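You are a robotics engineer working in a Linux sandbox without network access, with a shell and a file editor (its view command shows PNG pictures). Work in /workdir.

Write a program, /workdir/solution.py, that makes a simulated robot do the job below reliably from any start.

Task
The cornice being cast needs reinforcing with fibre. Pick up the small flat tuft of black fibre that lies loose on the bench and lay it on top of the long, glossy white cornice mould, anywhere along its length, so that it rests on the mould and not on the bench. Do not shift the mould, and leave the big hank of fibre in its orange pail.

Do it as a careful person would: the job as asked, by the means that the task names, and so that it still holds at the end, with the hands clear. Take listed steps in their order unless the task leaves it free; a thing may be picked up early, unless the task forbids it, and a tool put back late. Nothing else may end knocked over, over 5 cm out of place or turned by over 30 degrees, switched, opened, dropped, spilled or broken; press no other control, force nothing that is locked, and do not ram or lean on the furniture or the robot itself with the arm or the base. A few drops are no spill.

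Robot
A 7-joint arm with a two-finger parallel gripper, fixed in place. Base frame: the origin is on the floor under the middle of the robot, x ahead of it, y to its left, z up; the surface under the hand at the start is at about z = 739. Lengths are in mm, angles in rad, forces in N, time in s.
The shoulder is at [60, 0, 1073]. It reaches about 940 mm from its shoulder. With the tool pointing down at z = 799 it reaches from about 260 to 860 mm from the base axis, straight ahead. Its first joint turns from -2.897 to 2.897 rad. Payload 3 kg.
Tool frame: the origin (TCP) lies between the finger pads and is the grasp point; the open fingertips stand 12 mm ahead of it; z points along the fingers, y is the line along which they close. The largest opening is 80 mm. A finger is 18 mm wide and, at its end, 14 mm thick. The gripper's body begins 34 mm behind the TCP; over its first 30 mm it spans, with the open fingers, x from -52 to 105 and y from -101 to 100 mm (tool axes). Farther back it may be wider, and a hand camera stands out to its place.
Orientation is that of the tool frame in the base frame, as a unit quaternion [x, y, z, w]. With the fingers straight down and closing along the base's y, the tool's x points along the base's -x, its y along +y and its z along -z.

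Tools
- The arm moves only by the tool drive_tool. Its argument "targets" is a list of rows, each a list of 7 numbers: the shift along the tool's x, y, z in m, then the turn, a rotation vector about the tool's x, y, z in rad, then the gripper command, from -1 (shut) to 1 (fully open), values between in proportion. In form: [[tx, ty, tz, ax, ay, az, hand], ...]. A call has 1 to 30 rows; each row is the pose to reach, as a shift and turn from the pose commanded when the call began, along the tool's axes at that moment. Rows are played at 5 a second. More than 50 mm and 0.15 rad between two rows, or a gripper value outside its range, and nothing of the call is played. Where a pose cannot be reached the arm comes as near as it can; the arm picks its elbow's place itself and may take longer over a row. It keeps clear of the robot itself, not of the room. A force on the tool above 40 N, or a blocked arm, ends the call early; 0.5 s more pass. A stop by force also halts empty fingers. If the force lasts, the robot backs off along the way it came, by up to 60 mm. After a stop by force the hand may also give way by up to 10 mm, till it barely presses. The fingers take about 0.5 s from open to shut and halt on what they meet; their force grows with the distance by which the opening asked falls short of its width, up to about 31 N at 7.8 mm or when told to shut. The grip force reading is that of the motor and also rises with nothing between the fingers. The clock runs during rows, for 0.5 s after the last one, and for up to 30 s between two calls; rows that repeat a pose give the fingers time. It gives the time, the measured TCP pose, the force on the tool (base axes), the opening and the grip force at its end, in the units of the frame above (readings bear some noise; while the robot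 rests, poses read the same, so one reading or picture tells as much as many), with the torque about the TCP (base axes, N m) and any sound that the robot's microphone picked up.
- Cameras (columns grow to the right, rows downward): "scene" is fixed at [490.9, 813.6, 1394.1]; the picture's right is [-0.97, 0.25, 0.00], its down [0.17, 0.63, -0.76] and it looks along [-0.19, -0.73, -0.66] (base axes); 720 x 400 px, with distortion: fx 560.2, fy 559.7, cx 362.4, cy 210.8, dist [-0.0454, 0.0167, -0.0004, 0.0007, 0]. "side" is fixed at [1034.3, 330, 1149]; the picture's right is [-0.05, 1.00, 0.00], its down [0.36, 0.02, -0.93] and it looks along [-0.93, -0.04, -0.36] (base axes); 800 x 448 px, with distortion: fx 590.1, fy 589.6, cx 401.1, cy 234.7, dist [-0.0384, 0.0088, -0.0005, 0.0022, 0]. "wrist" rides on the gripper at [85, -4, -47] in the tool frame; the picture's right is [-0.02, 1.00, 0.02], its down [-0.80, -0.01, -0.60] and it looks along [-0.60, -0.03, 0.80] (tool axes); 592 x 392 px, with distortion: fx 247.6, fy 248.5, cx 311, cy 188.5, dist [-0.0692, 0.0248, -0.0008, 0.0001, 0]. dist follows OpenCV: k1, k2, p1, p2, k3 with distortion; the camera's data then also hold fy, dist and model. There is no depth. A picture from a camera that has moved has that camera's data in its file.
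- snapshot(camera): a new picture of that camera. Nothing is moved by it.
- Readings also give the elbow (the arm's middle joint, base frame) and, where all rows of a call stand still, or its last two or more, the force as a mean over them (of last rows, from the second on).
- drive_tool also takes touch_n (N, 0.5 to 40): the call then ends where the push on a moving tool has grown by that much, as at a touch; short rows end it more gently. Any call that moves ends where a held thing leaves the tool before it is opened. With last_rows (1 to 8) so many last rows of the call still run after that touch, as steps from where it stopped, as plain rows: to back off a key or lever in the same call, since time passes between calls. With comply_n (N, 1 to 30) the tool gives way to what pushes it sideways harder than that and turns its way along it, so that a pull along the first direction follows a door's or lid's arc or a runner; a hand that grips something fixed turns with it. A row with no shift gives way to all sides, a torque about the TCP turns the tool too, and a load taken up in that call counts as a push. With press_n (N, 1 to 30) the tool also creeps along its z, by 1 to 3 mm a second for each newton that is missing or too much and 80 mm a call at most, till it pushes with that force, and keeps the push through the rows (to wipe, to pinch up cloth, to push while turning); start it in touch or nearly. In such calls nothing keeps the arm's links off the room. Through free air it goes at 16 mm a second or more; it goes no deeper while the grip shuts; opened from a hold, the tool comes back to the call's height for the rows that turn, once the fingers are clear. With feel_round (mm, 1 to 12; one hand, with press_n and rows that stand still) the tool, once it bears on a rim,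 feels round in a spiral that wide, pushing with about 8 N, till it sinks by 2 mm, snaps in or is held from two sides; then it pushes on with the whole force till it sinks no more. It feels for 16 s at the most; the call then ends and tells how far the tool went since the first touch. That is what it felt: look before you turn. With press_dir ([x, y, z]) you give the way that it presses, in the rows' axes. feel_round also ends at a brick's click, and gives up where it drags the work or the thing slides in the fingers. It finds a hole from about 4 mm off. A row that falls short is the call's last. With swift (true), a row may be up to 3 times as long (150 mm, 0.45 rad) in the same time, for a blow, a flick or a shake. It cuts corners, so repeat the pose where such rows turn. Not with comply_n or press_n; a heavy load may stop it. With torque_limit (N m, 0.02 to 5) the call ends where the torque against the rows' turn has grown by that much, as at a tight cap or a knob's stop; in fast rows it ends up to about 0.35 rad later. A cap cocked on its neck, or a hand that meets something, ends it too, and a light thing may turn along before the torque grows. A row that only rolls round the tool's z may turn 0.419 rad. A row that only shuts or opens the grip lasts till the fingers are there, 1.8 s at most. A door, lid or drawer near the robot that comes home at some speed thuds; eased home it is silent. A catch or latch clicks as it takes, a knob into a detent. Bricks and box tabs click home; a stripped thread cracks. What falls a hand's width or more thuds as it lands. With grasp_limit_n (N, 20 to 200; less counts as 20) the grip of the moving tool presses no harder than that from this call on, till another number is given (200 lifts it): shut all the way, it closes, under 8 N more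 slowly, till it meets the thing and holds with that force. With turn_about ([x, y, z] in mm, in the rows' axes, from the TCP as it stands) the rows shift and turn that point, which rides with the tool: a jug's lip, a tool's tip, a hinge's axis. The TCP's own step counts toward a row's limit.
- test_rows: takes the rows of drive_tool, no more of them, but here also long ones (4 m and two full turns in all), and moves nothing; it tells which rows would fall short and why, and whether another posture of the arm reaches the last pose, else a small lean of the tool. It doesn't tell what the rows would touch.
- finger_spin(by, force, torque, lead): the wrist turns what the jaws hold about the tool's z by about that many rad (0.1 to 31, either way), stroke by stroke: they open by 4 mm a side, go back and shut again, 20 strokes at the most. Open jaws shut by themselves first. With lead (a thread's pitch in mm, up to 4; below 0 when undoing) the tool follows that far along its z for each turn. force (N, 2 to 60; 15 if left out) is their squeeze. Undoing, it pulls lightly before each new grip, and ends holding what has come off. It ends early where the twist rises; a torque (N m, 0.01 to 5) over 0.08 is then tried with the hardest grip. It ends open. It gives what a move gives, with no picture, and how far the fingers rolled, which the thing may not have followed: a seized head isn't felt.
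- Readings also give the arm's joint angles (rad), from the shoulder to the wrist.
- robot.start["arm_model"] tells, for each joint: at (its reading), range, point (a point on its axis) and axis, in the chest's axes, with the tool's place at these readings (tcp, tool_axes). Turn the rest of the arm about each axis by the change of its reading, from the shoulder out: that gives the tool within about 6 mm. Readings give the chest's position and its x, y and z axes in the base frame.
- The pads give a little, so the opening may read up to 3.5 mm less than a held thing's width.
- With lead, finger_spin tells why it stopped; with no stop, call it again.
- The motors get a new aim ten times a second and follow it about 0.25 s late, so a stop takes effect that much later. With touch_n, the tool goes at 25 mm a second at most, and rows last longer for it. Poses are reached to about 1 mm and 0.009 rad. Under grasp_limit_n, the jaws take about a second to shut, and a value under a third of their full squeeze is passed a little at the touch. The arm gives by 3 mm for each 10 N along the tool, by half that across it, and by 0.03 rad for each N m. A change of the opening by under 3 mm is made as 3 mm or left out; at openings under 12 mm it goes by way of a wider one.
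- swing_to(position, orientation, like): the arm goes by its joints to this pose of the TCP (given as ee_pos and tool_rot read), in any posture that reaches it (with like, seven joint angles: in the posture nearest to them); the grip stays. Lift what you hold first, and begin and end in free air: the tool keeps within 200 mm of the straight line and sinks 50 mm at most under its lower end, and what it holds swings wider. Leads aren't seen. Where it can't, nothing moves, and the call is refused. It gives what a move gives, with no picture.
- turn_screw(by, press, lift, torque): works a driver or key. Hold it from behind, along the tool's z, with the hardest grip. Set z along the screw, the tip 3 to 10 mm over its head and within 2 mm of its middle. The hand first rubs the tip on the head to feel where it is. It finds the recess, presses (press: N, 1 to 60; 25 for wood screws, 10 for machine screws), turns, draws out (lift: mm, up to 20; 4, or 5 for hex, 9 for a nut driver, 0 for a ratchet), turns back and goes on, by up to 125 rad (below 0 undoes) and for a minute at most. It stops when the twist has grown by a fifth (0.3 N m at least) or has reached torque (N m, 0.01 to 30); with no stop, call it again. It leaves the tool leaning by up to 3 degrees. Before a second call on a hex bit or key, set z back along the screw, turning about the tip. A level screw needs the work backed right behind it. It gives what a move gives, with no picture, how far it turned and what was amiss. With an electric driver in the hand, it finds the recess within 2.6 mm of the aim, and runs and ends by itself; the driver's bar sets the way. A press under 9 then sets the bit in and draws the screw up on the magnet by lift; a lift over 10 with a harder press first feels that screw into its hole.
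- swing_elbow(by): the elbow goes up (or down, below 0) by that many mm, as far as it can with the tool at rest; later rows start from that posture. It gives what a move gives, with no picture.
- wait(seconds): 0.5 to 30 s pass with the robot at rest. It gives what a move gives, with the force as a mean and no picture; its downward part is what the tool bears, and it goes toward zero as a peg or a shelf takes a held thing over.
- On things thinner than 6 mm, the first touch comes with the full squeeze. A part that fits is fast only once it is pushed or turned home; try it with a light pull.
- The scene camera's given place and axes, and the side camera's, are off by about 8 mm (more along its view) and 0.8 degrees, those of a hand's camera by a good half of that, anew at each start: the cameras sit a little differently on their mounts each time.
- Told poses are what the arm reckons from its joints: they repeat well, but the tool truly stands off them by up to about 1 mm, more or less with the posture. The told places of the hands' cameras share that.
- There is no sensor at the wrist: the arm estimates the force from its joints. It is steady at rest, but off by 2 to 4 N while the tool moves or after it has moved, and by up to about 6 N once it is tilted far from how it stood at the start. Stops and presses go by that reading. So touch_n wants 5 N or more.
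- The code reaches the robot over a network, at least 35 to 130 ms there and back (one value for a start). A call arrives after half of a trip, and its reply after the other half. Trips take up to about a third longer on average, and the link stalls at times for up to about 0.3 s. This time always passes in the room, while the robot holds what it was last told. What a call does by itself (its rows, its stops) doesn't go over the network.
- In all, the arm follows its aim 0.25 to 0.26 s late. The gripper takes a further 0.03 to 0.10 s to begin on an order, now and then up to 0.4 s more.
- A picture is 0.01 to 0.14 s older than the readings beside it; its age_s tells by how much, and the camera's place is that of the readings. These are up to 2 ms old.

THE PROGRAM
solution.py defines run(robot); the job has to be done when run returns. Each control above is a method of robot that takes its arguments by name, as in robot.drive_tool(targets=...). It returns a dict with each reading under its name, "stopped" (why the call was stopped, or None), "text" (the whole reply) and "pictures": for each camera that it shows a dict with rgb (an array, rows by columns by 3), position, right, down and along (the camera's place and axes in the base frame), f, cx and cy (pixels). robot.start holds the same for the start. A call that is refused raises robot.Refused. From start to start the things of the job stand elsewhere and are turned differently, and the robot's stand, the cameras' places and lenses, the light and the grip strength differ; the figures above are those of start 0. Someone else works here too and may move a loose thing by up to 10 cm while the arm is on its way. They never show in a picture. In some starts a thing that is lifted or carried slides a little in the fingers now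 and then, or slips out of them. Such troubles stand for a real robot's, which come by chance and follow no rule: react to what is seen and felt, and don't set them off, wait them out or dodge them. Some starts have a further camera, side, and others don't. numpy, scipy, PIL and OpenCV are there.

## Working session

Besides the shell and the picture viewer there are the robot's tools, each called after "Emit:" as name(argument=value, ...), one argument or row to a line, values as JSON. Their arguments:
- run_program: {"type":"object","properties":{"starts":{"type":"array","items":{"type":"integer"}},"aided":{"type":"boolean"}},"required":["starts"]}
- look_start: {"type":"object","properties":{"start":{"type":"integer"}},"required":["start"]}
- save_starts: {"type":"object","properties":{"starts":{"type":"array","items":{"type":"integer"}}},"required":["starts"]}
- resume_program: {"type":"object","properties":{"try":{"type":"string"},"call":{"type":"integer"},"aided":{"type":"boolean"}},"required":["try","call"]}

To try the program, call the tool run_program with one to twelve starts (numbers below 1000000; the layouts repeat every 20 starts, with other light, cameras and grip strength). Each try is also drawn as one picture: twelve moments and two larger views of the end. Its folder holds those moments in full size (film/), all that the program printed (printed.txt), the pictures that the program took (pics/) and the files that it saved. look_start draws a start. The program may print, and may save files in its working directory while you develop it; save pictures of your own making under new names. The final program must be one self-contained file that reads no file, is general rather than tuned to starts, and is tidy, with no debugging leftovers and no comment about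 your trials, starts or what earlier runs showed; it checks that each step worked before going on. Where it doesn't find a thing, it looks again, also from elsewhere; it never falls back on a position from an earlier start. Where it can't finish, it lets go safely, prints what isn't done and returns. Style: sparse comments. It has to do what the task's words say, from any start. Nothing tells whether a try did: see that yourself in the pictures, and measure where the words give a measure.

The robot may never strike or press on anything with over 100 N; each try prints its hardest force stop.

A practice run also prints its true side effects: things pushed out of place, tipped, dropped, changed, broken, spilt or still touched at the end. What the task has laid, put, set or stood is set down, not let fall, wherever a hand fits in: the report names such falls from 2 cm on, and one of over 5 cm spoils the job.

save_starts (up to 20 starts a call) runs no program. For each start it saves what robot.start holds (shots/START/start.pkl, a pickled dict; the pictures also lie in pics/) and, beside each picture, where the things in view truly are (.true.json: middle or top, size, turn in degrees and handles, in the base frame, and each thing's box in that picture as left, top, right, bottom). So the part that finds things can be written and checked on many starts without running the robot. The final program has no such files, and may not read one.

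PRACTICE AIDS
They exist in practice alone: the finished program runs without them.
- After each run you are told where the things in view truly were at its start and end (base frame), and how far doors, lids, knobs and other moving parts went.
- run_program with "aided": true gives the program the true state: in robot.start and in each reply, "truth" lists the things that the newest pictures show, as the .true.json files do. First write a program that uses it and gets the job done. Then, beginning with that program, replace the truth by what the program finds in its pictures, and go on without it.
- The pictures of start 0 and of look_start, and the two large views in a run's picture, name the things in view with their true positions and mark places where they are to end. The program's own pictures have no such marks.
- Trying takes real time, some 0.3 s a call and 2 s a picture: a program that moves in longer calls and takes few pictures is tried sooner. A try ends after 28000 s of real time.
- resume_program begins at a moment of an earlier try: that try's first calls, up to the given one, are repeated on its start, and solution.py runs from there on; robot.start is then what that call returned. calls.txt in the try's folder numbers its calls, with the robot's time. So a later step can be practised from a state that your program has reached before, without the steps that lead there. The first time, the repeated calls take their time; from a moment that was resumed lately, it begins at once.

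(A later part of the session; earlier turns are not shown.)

```bash
cd /workdir; mkdir -p dev; cat > dev/common.py <<'E'
import pickle,json,numpy as np,cv2
def load(s):
    d=pickle.load(open(f'/workdir/shots/{s}/start.pkl','rb'))
    T={}
    for c in d['pictures']:
        for t in json.load(open(f'/workdir/shots/{s}/pics/000_{c}.true.json'))['things']:
            T[t['name']]=t
    return d,T
def sheet(ims,cols,path,scale=1):
    h=max(i.shape[0] for i in ims);w=max(i.shape[1] for i in ims)
    rows=(len(ims)+cols-1)//cols
    S=np.zeros((rows*h,cols*w,3),np.uint8)
    for k,i in enumerate(ims):
        if i.ndim==2:i=np.dstack([i]*3)
        S[k//cols*h:k//cols*h+i.shape[0],k%cols*w:k%cols*w+i.shape[1]]=i
    if scale!=1:S=cv2.resize(S,None,fx=scale,fy=scale,interpolation=cv2.INTER_AREA)
    cv2.imwrite(path,S[...,::-1])
E
cd dev; python3 -c "
from common import *
for c,sc in (('scene',.65),('wrist',.8)):
    ims=[]
    for s in range(20):
        d,T=load(s); im=d['pictures'][c]['rgb'].copy(); cv2.putText(im,str(s),(5,25),0,.9,(0,255,0),2); ims.append(im)
    sheet(ims,4,f'all_{c}.png',sc)
for s in range(20):
    d,T=load(s);t=T['tuft of black fibre'];m=T['front cornice mould']
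    w=d['pictures']['wrist']
    print(s,list(T)[2:],d['ee_pos'],t['centre'],m['centre'],m['size'],m['yaw'],m['foot_top_z'],round(d['ee_pos'][2]-m['foot_top_z'][0]),w['f'],np.round(w['position']-d['ee_pos']),w['rgb'].shape)
"
```

```text
0 [] [246.0, 495.2, 1012.7] [369.0, 176.0, 746.0] [534.0, 367.0, 754.0] [2247.0, 108.0, 29.0] -87.0 [739.0, 769.0] 274 247.6 [-86.  -5.  47.] (392, 592, 3)
1 [] [322.9, -255.3, 998.6] [392.0, -62.0, 779.0] [551.0, 148.0, 788.0] [2346.0, 112.0, 31.0] -84.0 [772.0, 803.0] 227 235.9 [-93.  -2.  46.] (392, 592, 3)
2 [] [408.4, -57.5, 1026.8] [378.0, 80.0, 764.0] [559.0, 271.0, 773.0] [2339.0, 112.0, 31.0] -90.0 [757.0, 788.0] 270 234.3 [-89.  -4.  45.] (392, 592, 3)
3 [] [313.4, 424.3, 968.1] [417.0, 90.0, 750.0] [604.0, 260.0, 759.0] [2246.0, 108.0, 29.0] -94.0 [744.0, 773.0] 224 245.7 [-89.  -4.  45.] (392, 592, 3)
4 [] [456.0, 125.3, 1025.3] [336.0, 131.0, 758.0] [496.0, 329.0, 767.0] [2267.0, 109.0, 30.0] -85.0 [752.0, 781.0] 273 247.9 [-93.  -3.  44.] (392, 592, 3)
5 [] [321.0, 458.5, 1113.5] [371.0, 112.0, 860.0] [586.0, 309.0, 870.0] [2590.0, 124.0, 34.0] -94.0 [853.0, 887.0] 260 231.0 [-92.  -6.  48.] (392, 592, 3)
6 [] [464.3, -139.6, 1019.4] [351.0, 104.0, 756.0] [509.0, 307.0, 764.0] [2291.0, 110.0, 30.0] -84.0 [749.0, 779.0] 270 222.1 [-92.  -4.  46.] (392, 592, 3)
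7 [] [392.2, 169.1, 1149.5] [352.0, 147.0, 861.0] [530.0, 413.0, 871.0] [2617.0, 125.0, 34.0] -84.0 [854.0, 888.0] 296 225.3 [-91.  -5.  47.] (392, 592, 3)
8 [] [241.5, 505.1, 1185.6] [346.0, 138.0, 879.0] [523.0, 375.0, 889.0] [2632.0, 126.0, 35.0] -83.0 [871.0, 906.0] 315 199.3 [-89.  -0.  48.] (392, 592, 3)
9 [] [113.7, 365.8, 975.6] [365.0, 155.0, 752.0] [525.0, 358.0, 760.0] [2294.0, 110.0, 30.0] -85.0 [745.0, 775.0] 231 252.9 [-92.  -1.  50.] (392, 592, 3)
10 [] [484.5, -135.5, 1004.8] [347.0, 77.0, 762.0] [542.0, 242.0, 771.0] [2278.0, 109.0, 30.0] -96.0 [756.0, 786.0] 249 204.9 [-93.  -5.  49.] (392, 592, 3)
11 [] [428.0, -10.0, 1099.6] [321.0, 151.0, 792.0] [482.0, 364.0, 801.0] [2380.0, 114.0, 31.0] -84.0 [785.0, 817.0] 315 261.2 [-91.   5.  47.] (392, 592, 3)
12 [] [403.7, 387.9, 992.1] [380.0, 141.0, 778.0] [554.0, 335.0, 786.0] [2326.0, 112.0, 30.0] -88.0 [771.0, 802.0] 221 223.0 [-92.   2.  46.] (392, 592, 3)
13 [] [406.5, 47.1, 1058.7] [362.0, 22.0, 829.0] [557.0, 230.0, 838.0] [2534.0, 122.0, 33.0] -90.0 [822.0, 855.0] 237 205.5 [-94.  -3.  48.] (392, 592, 3)
14 [] [401.3, 106.9, 998.1] [367.0, 115.0, 782.0] [568.0, 287.0, 791.0] [2348.0, 113.0, 31.0] -96.0 [775.0, 806.0] 223 223.3 [-87.  -5.  48.] (392, 592, 3)
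15 [] [423.8, 92.1, 1132.1] [356.0, 68.0, 837.0] [571.0, 252.0, 847.0] [2514.0, 121.0, 33.0] -96.0 [830.0, 863.0] 302 278.8 [-86.  -5.  46.] (392, 592, 3)
16 [] [466.2, 2.0, 1005.4] [351.0, 157.0, 747.0] [510.0, 358.0, 756.0] [2281.0, 109.0, 30.0] -85.0 [741.0, 771.0] 264 265.7 [-84.   3.  45.] (392, 592, 3)
17 [] [419.2, 62.8, 1040.7] [356.0, 151.0, 829.0] [543.0, 365.0, 838.0] [2526.0, 121.0, 33.0] -88.0 [822.0, 855.0] 219 230.2 [-88.   2.  44.] (392, 592, 3)
18 [] [536.3, 18.7, 1118.2] [356.0, 26.0, 844.0] [551.0, 239.0, 854.0] [2570.0, 123.0, 34.0] -89.0 [837.0, 871.0] 281 209.9 [-96.   2.  49.] (392, 592, 3)
19 [] [416.3, 12.3, 1109.1] [356.0, 98.0, 835.0] [573.0, 280.0, 844.0] [2517.0, 121.0, 33.0] -97.0 [828.0, 861.0] 281 210.4 [-88.  -0.  50.] (392, 592, 3)
```

View /workdir/dev/all_scene.png

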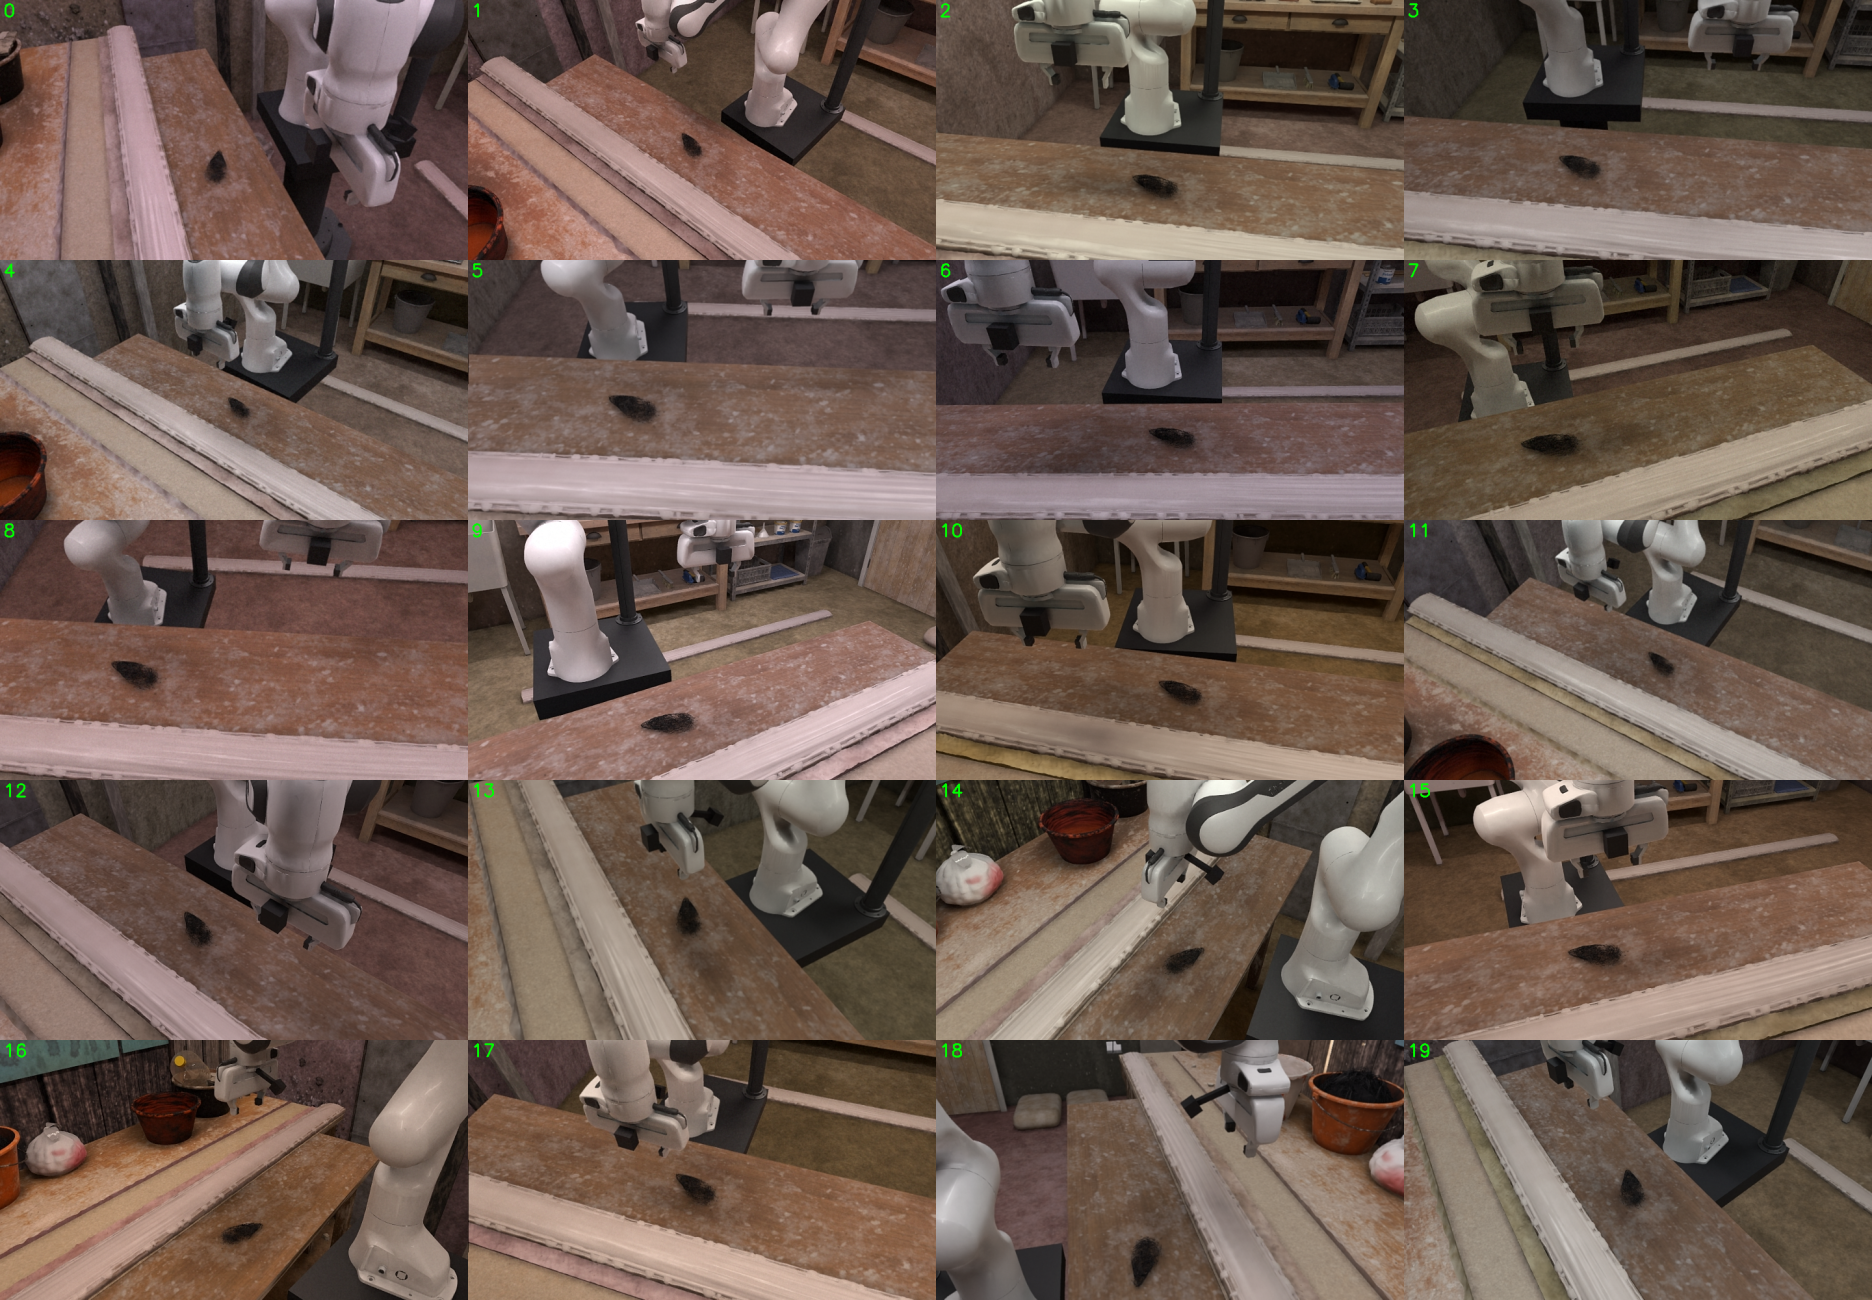

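View /workdir/dev/all_wrist.png

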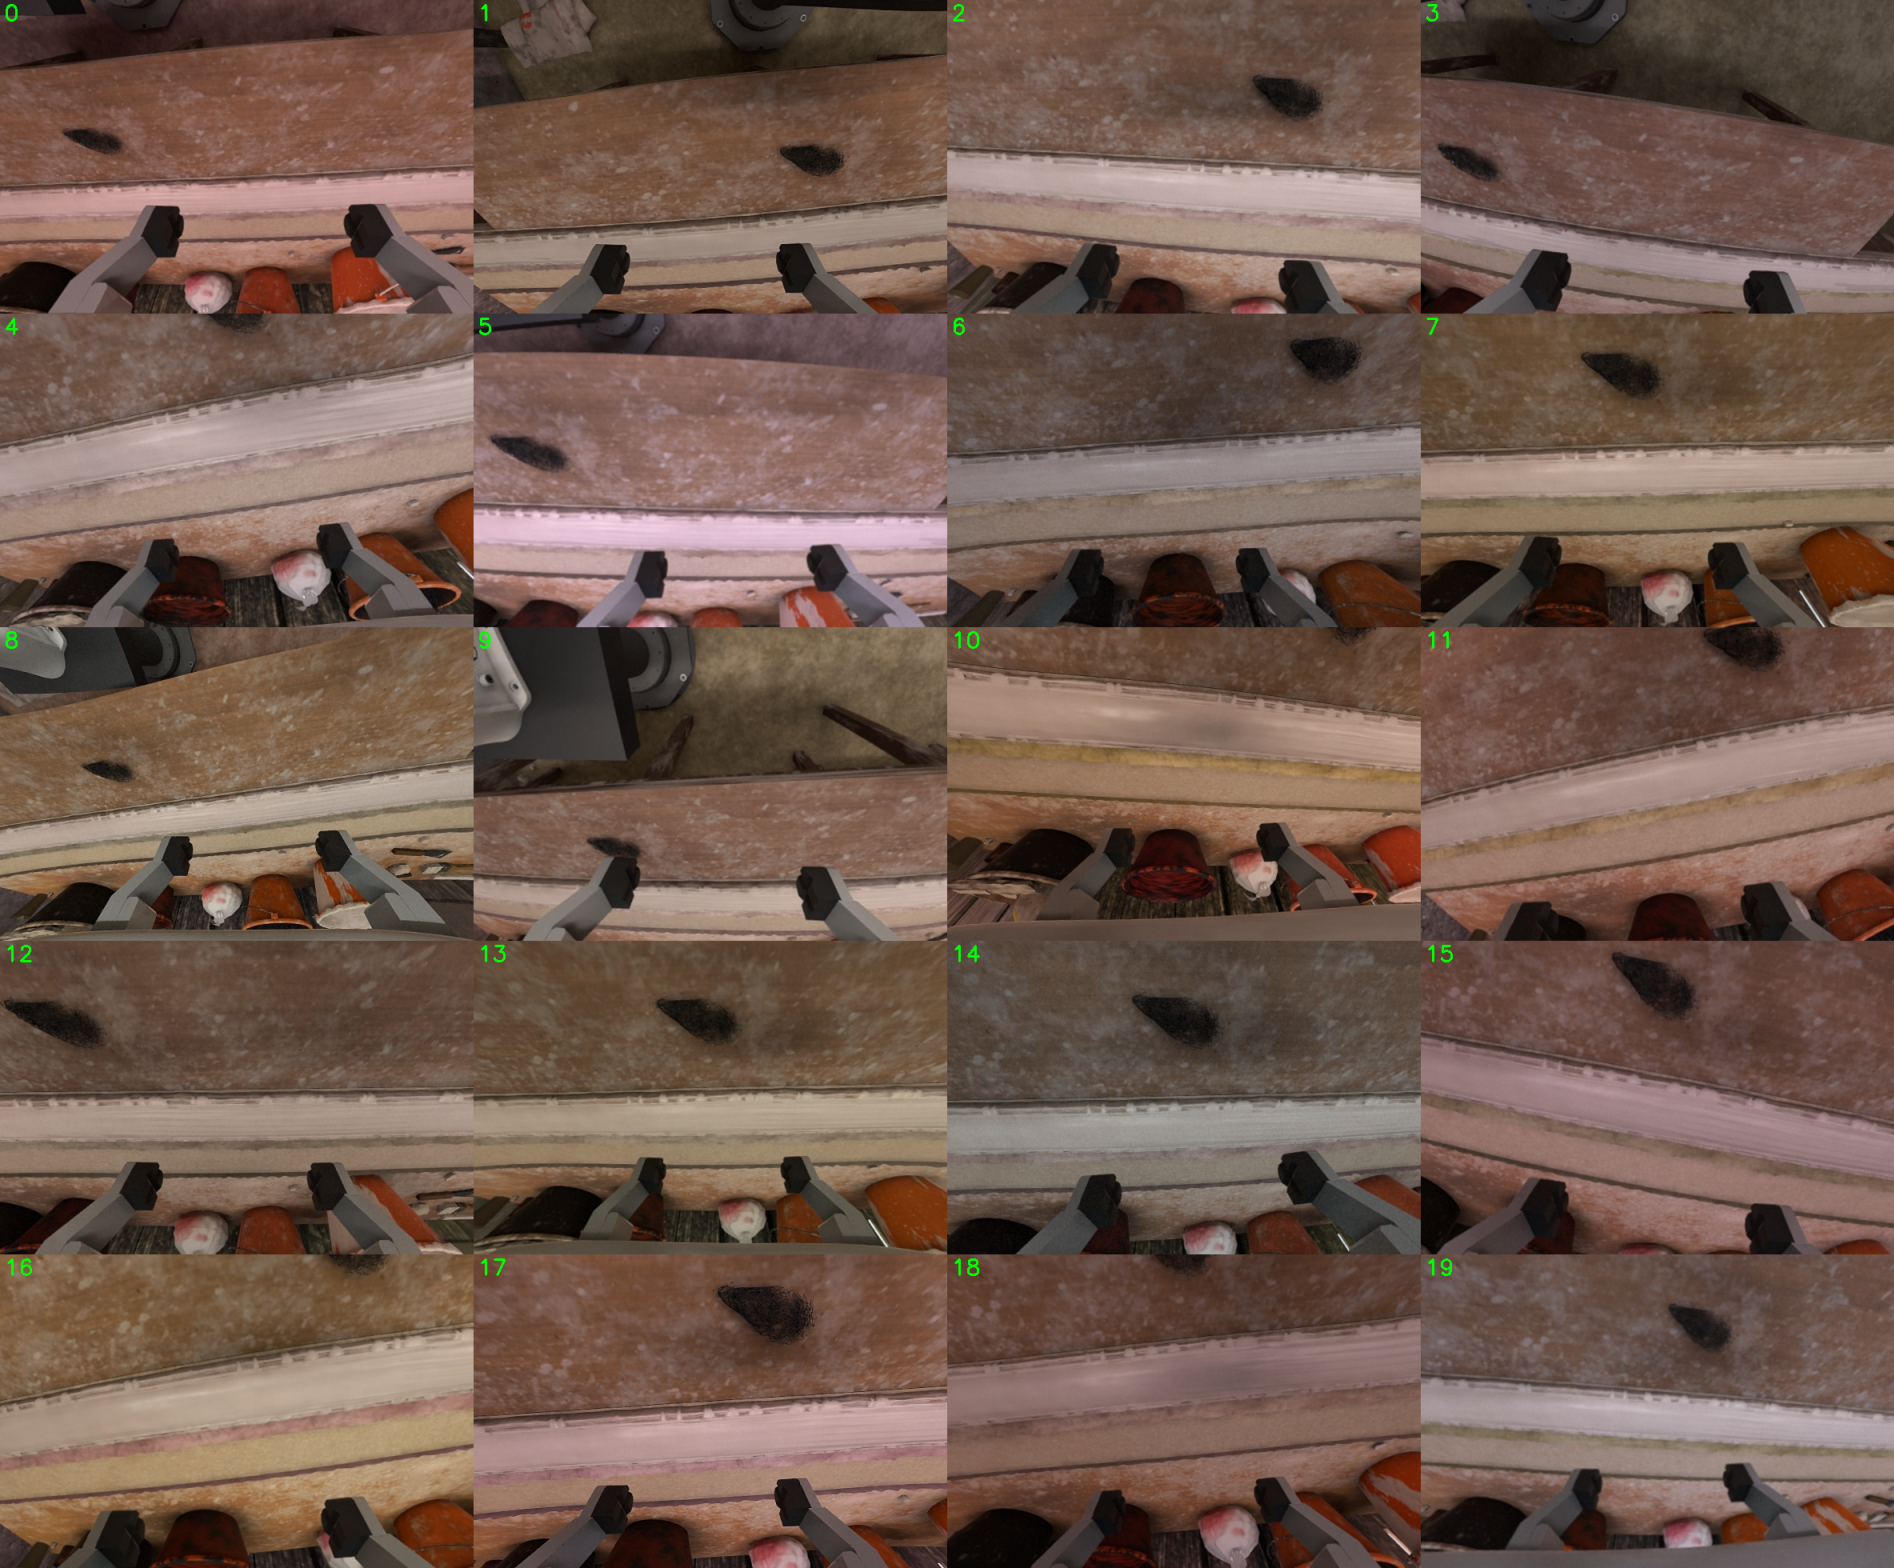

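```bash
cd /workdir; cat > solution.py <<'E'
import pickle
import numpy as np
from scipy.spatial.transform import Rotation as Rot

def down(yaw, tilt=0.0):
    return Rot.from_euler('z', yaw) * Rot.from_quat([0, 1, 0, 0]) * Rot.from_euler('y', tilt)

class Arm:
    def __init__(s, robot):
        s.robot = robot; s.r = robot.start; s.hand = 1.0; s.log=[]
    @property
    def pos(s): return np.array(s.r['ee_pos'], float)
    @property
    def rot(s): return Rot.from_quat(s.r['tool_rot'])
    def move(s, pos=None, rot=None, step=40, hand=None, hold=0, tag='', **kw):
        if hand is not None: s.hand = hand
        d = s.rot.inv().apply(np.array(pos) - s.pos) if pos is not None else np.zeros(3)
        a = (s.rot.inv() * rot).as_rotvec() if rot is not None else np.zeros(3)
        n = int(max(1, np.ceil(np.linalg.norm(d) / step), np.ceil(np.linalg.norm(a) / .13)))
        rows = [[*(d * k / n / 1000), *(a * k / n), s.hand] for k in range(1, n + 1)]
        rows += [rows[-1]] * hold
        s.r = s.robot.drive_tool(targets=[[float(v) for v in r] for r in rows], **kw)
        print('==',tag, pos, list(s.r['pictures'])); print(s.r['text']); print([k for k in s.r])
        return s.r
    def snap(s, tag, cams=('wrist',)):
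        for c in cams:
            r = s.robot.snapshot(camera=c)
            s.log.append((tag, c, r))
            print('snap', tag, c, r.get('truth'))
        pickle.dump(s.log, open('log.pkl','wb'))
        return r

def run(robot):
    arm = Arm(robot)
    print(robot.start['truth'])
    tr = robot.start['truth']
    T = {t['name']: t for t in (tr['things'] if isinstance(tr, dict) else tr)}
    t = T['tuft of black fibre']; m = T['front cornice mould']
    c = np.array(t['centre']); k = np.array(t['corners'])
    ax = k[:2].mean(0) - k[2:].mean(0); yaw = np.arctan2(ax[1], ax[0])
    zb, zt = m['foot_top_z']
    arm.move([c[0]+40, c[1]-70, zb+250], down(0, .35), tag='lookA'); arm.snap('A')
    arm.move([c[0]+40, c[1]+70, zb+250], down(0, .35), tag='lookB'); arm.snap('B')
    arm.move([c[0]+170, c[1], zb+250], down(0, .45), tag='lookC'); arm.snap('C')
    arm.move([c[0], c[1], zb+110], down(yaw), tag='above'); arm.snap('above')
    arm.move([c[0], c[1], zb+35], down(yaw), tag='near'); arm.snap('near')
    arm.move([c[0], c[1], zb+0], down(yaw), step=2, touch_n=6, tag='touch'); arm.snap('touch')
    arm.move(arm.pos+[0,0,2], down(yaw), hold=2, tag='back')
    arm.move(hand=-1, hold=2, grasp_limit_n=20, tag='shut'); arm.snap('shut', ('wrist','side'))
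    arm.move(arm.pos+[0,0,90], down(yaw), step=15, tag='lift'); arm.snap('lift', ('wrist','side','scene'))
    my = np.radians(m['yaw']+180); u = np.array([np.cos(my), np.sin(my), 0]); mc = np.array(m['centre'])
    g = mc + u * ((c - mc) @ u)
    arm.move([g[0], g[1], zt+70], down(my), step=20, tag='over'); arm.snap('over', ('wrist','side'))
    arm.move([g[0], g[1], zt+35], down(my), step=20, tag='low')
    arm.move([g[0], g[1], zt-5], down(my), step=2, touch_n=6, tag='touch2'); arm.snap('down', ('wrist','side'))
    arm.move(arm.pos+[0,0,3], down(my), hold=2, tag='back')
    arm.move(hand=.6, hold=2, tag='open'); arm.snap('open', ('wrist','side'))
    arm.move(arm.pos+[0,0,110], down(my), step=15, tag='up'); arm.snap('end', ('wrist','side','scene'))
E
```

```text
(no output)
```

Emit:
run_program(
  starts=[0],
  aided=true,
)

```text
start 0: the program ran to its end; ended at 35 s after 35 calls; force stops 0; side effects: none; picture: runs/002_start0/film.png
truly, at the start (base frame, mm): tuft of black fibre middle [369.0, 176.0, 746.0]; front cornice mould middle [534.0, 367.0, 754.0], turned -87.0 degrees
truly, at the end (base frame, mm): tuft of black fibre middle [545.0, 187.0, 775.0]; front cornice mould middle [534.0, 367.0, 754.0], turned -87.0 degrees
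chest axes', 'truth', 'pictures']
snap open wrist [{'name': 'tuft of black fibre', 'centre': [545.0, 187.0, 775.0], 'corners': [[552.0, 121.0, 774.0], [565.0, 230.0, 774.0], [529.0, 237.0, 773.0], [543.0, 120.0, 774.0]], 'top_z': 784.0}, {'name': 'front cornice mould', 'centre': [534.0, 367.0, 754.0], 'size': [2247.0, 108.0, 29.0], 'yaw': -87.0, 'tilt': 0, 'foot_top_z': [739.0, 769.0]}]
snap open side [{'name': 'tuft of black fibre', 'centre': [545.0, 187.0, 775.0], 'corners': [[552.0, 121.0, 774.0], [565.0, 230.0, 774.0], [529.0, 237.0, 773.0], [543.0, 120.0, 774.0]], 'top_z': 784.0}, {'name': 'front cornice mould', 'centre': [534.0, 367.0, 754.0], 'size': [2247.0, 108.0, 29.0], 'yaw': -87.0, 'tilt': 0, 'foot_top_z': [739.0, 769.0]}]
== up [544.  185.7 893.8] []
time: 34.9
ee_pos: [544.2, 186.0, 894.2]
tool_rot: [0.727, -0.687, -0.002, 0.001]
contact_force: [1.5, -2.1, -3.6]
ft_torque: [-0.05, 0.3, 0.14]
finger_gap: 63.6
grip_force: 0.1
joint angles: [0.778, 0.213, -0.405, 2.328, 0.147, 0.625, -1.365]
elbow: [183.1, 75.8, 1366.0]
joints allow a turn about the tool's z of: [4.014, -2.269]
chest position: [0.0, 0.1, 1073.0]
chest axes: [[1.0, 0.0, 0.0], [0.0, 1.0, 0.0], [0.0, 0.0, 1.0]]
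['stopped', 'text', 'time', 'ee_pos', 'tool_rot', 'contact_force', 'ft_torque', 'finger_gap', 'grip_force', 'joint angles', 'elbow', "joints allow a turn about the tool's z of", 'chest position', 'chest axes', 'truth', 'pictures']
snap end wrist [{'name': 'tuft of black fibre', 'centre': [545.0, 187.0, 775.0], 'corners': [[552.0, 121.0, 774.0], [565.0, 230.0, 774.0], [529.0, 237.0, 773.0], [543.0, 120.0, 774.0]], 'top_z': 784.0}, {'name': 'front cornice mould', 'centre': [534.0, 367.0, 754.0], 'size': [2247.0, 108.0, 29.0], 'yaw': -87.0, 'tilt': 0, 'foot_top_z': [739.0, 769.0]}]
snap end side [{'name': 'tuft of black fibre', 'centre': [545.0, 187.0, 775.0], 'corners': [[552.0, 121.0, 774.0], [565.0, 230.0, 774.0], [529.0, 237.0, 773.0], [543.0, 120.0, 774.0]], 'top_z': 784.0}, {'name': 'front cornice mould', 'centre': [534.0, 367.0, 754.0], 'size': [2247.0, 108.0, 29.0], 'yaw': -87.0, 'tilt': 0, 'foot_top_z': [739.0, 769.0]}]
snap end scene [{'name': 'tuft of black fibre', 'centre': [545.0, 187.0, 775.0], 'corners': [[552.0, 121.0, 774.0], [565.0, 230.0, 774.0], [529.0, 237.0, 773.0], [543.0, 120.0, 774.0]], 'top_z': 784.0}, {'name': 'front cornice mould', 'centre': [534.0, 367.0, 754.0], 'size': [2247.0, 108.0, 29.0], 'yaw': -87.0, 'tilt': 0, 'foot_top_z': [739.0, 769.0]}]
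```

```bash
cd /workdir/runs/002_start0; ls . pics film; grep -E "^==|^ee_pos|contact_force|finger_gap|grip_force|^snap .* wrist|stop|sound|touch" printed.txt | grep -v "^\['" | cut -c1-260; cat calls.txt | cut -c1-120 | head -8
```

```text
.:
calls.txt
film
film.png
log.pkl
pics
printed.txt
solution.py

film:
00_0s.png
01_5s.png
02_10s.png
03_10s.png
04_16s.png
05_22s.png
06_23s.png
07_30s.png
08_35s.png
09_35s.png
10_35s.png
11_35s.png

pics:
000_scene.json
000_scene.png
000_side.json
000_side.png
000_wrist.json
000_wrist.png
002_wrist.json
002_wrist.png
005_wrist.json
005_wrist.png
007_wrist.json
007_wrist.png
010_wrist.json
010_wrist.png
012_wrist.json
012_wrist.png
014_wrist.json
014_wrist.png
018_wrist.json
018_wrist.png
019_side.json
019_side.png
022_wrist.json
022_wrist.png
023_side.json
023_side.png
024_scene.json
024_scene.png
026_wrist.json
026_wrist.png
027_side.json
027_side.png
031_wrist.json
031_wrist.png
032_side.json
032_side.png
035_wrist.json
035_wrist.png
036_side.json
036_side.png
039_wrist.json
039_wrist.png
040_side.json
040_side.png
041_scene.json
041_scene.png
== lookA [np.float64(409.0), np.float64(106.0), 989.0] []
ee_pos: [409.3, 105.2, 989.7]
contact_force: [2.5, 0.5, -1.0]
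finger_gap: 80.1
grip_force: 0.2
snap A wrist [{'name': 'tuft of black fibre', 'centre': [369.0, 176.0, 746.0], 'corners': [[399.0, 220.0, 744.0], [373.0, 229.0, 744.0], [343.0, 115.0, 744.0], [352.0, 112.0, 744.0]], 'top_z': 754.0}, {'name': 'front cornice mould', 'centre': [534.0, 367.0, 75
== lookB [np.float64(409.0), np.float64(246.0), 989.0] []
ee_pos: [408.8, 246.1, 988.3]
contact_force: [3.2, -0.6, 0.2]
finger_gap: 80.1
grip_force: 0.1
snap B wrist [{'name': 'tuft of black fibre', 'centre': [369.0, 176.0, 746.0], 'corners': [[399.0, 220.0, 744.0], [373.0, 229.0, 744.0], [343.0, 115.0, 744.0], [352.0, 112.0, 744.0]], 'top_z': 754.0}, {'name': 'front cornice mould', 'centre': [534.0, 367.0, 75
== lookC [np.float64(539.0), np.float64(176.0), 989.0] []
ee_pos: [539.5, 178.2, 989.1]
contact_force: [2.4, 1.6, -1.5]
finger_gap: 80.1
grip_force: 0.0
snap C wrist [{'name': 'tuft of black fibre', 'centre': [369.0, 176.0, 746.0], 'corners': [[399.0, 220.0, 744.0], [373.0, 229.0, 744.0], [343.0, 115.0, 744.0], [352.0, 112.0, 744.0]], 'top_z': 754.0}, {'name': 'front cornice mould', 'centre': [534.0, 367.0, 75
== above [np.float64(369.0), np.float64(176.0), 849.0] []
ee_pos: [368.3, 175.6, 849.9]
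contact_force: [4.4, -1.0, 0.3]
finger_gap: 80.1
grip_force: 0.0
snap above wrist [{'name': 'tuft of black fibre', 'centre': [369.0, 176.0, 746.0], 'corners': [[399.0, 220.0, 744.0], [373.0, 229.0, 744.0], [343.0, 115.0, 744.0], [352.0, 112.0, 744.0]], 'top_z': 754.0}, {'name': 'front cornice mould', 'centre': [534.0, 367.0
== near [np.float64(369.0), np.float64(176.0), 774.0] []
ee_pos: [369.2, 176.1, 773.7]
contact_force: [2.3, -0.8, 0.7]
finger_gap: 80.1
grip_force: 0.1
snap near wrist [{'name': 'tuft of black fibre', 'centre': [369.0, 176.0, 746.0], 'corners': [[399.0, 220.0, 744.0], [373.0, 229.0, 744.0], [343.0, 115.0, 744.0], [352.0, 112.0, 744.0]], 'top_z': 754.0}, {'name': 'front cornice mould', 'centre': [534.0, 367.0,
== touch [np.float64(369.0), np.float64(176.0), 739.0] []
ee_pos: [368.6, 176.2, 751.4]
contact_force: [3.3, -0.8, -0.2]
finger_gap: 80.1
grip_force: 0.1
stopped in row 13: the force on the tool changed by as much as was asked; the commanded pose now lies on the row's line, as far along as the tool got
snap touch wrist [{'name': 'tuft of black fibre', 'centre': [369.0, 176.0, 746.0], 'corners': [[399.0, 220.0, 744.0], [373.0, 229.0, 744.0], [343.0, 115.0, 744.0], [352.0, 112.0, 744.0]], 'top_z': 754.0}, {'name': 'front cornice mould', 'centre': [534.0, 367.0
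== back [368.6 176.2 753.4] []
ee_pos: [368.4, 176.3, 753.5]
contact_force: [3.0, 0.5, -0.4]
finger_gap: 80.1
grip_force: 0.0
== shut None []
ee_pos: [368.4, 176.3, 753.5]
contact_force: [3.0, 0.6, -0.4]
finger_gap: 5.5
grip_force: 18.3
snap shut wrist [{'name': 'tuft of black fibre', 'centre': [369.0, 176.0, 757.0], 'corners': [[402.0, 216.0, 754.0], [376.0, 229.0, 757.0], [340.0, 117.0, 762.0], [348.0, 114.0, 763.0]], 'top_z': 770.0}, {'name': 'front cornice mould', 'centre': [534.0, 367.0,
== lift [368.4 176.3 843.5] []
ee_pos: [368.2, 175.5, 843.4]
contact_force: [2.4, 0.1, 0.9]
finger_gap: 5.5
grip_force: 18.4
snap lift wrist [{'name': 'tuft of black fibre', 'centre': [369.0, 175.0, 847.0], 'corners': [[402.0, 215.0, 845.0], [376.0, 228.0, 847.0], [339.0, 117.0, 852.0], [347.0, 113.0, 853.0]], 'top_z': 860.0}, {'name': 'front cornice mould', 'centre': [534.0, 367.0,
== over [np.float64(543.5305246099434), np.float64(185.14675721191134), 839.0] []
ee_pos: [543.7, 185.3, 838.8]
contact_force: [1.1, -1.4, 1.0]
finger_gap: 5.5
grip_force: 18.9
snap over wrist [{'name': 'tuft of black fibre', 'centre': [544.0, 185.0, 843.0], 'corners': [[561.0, 234.0, 840.0], [532.0, 237.0, 842.0], [537.0, 120.0, 847.0], [545.0, 119.0, 849.0]], 'top_z': 856.0}, {'name': 'front cornice mould', 'centre': [534.0, 367.0,
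== low [np.float64(543.5305246099434), np.float64(185.14675721191134), 804.0] []
ee_pos: [543.9, 185.4, 804.6]
contact_force: [4.2, 0.6, -0.3]
finger_gap: 5.5
grip_force: 18.0
== touch2 [np.float64(543.5305246099434), np.float64(185.14675721191134), 764.0] []
ee_pos: [543.9, 186.1, 781.4]
contact_force: [2.2, 0.2, -0.3]
finger_gap: 5.5
grip_force: 18.7
stopped in row 15: the force on the tool changed by as much as was asked; the commanded pose now lies on the row's line, as far along as the tool got
snap down wrist [{'name': 'tuft of black fibre', 'centre': [544.0, 186.0, 785.0], 'corners': [[560.0, 235.0, 782.0], [532.0, 238.0, 785.0], [537.0, 120.0, 789.0], [546.0, 120.0, 791.0]], 'top_z': 798.0}, {'name': 'front cornice mould', 'centre': [534.0, 367.0,
== back [543.9 186.1 784.4] []
ee_pos: [544.0, 185.8, 783.4]
contact_force: [2.0, 0.8, -0.6]
finger_gap: 5.5
grip_force: 19.1
== open None []
ee_pos: [544.0, 185.7, 783.8]
contact_force: [2.5, -0.2, -0.3]
finger_gap: 63.6
grip_force: 0.1
snap open wrist [{'name': 'tuft of black fibre', 'centre': [545.0, 187.0, 775.0], 'corners': [[552.0, 121.0, 774.0], [565.0, 230.0, 774.0], [529.0, 237.0, 773.0], [543.0, 120.0, 774.0]], 'top_z': 784.0}, {'name': 'front cornice mould', 'centre': [534.0, 367.0,
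== up [544.  185.7 893.8] []
ee_pos: [544.2, 186.0, 894.2]
contact_force: [1.5, -2.1, -3.6]
finger_gap: 63.6
grip_force: 0.1
snap end wrist [{'name': 'tuft of black fibre', 'centre': [545.0, 187.0, 775.0], 'corners': [[552.0, 121.0, 774.0], [565.0, 230.0, 774.0], [529.0, 237.0, 773.0], [543.0, 120.0, 774.0]], 'top_z': 784.0}, {'name': 'front cornice mould', 'centre': [534.0, 367.0, 
1 2.9 s drive_tool
2 2.9 s snapshot
3 5.1 s drive_tool
4 5.1 s snapshot
5 7.2 s drive_tool
6 7.3 s snapshot
7 10.2 s drive_tool
8 10.2 s snapshot
```

View /workdir/runs/002_start0/film.png

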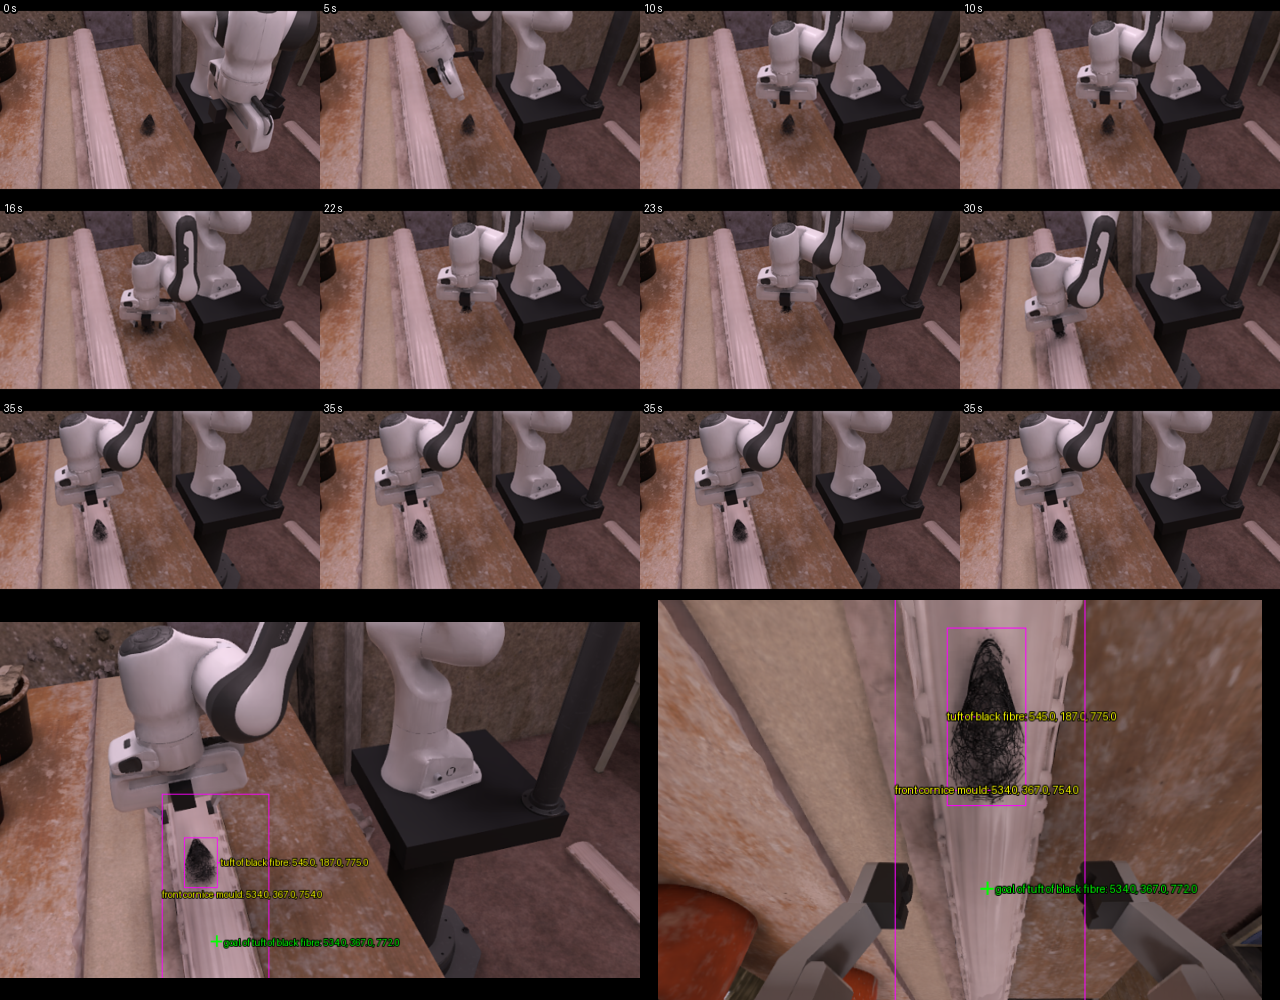

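```bash
cd /workdir/dev; python3 -c "
from common import *
L=pickle.load(open('../runs/002_start0/log.pkl','rb'))
ims=[]
for tag,c,r in L:
    if c=='wrist':
        im=r['pictures'][c]['rgb'].copy(); cv2.putText(im,tag,(5,25),0,.9,(0,255,0),2); ims.append(im)
for tag,c,r in L:
    if c=='side' and tag=='lift': ims.append(cv2.resize(r['pictures'][c]['rgb'][150:346,150:446],None,fx=2,fy=2))
sheet(ims,3,'x.png')
print([k for k in L[0][2]], L[0][2]['text'])
"
```

```text
['stopped', 'text', 'taken', 'truth', 'pictures'] taken
```

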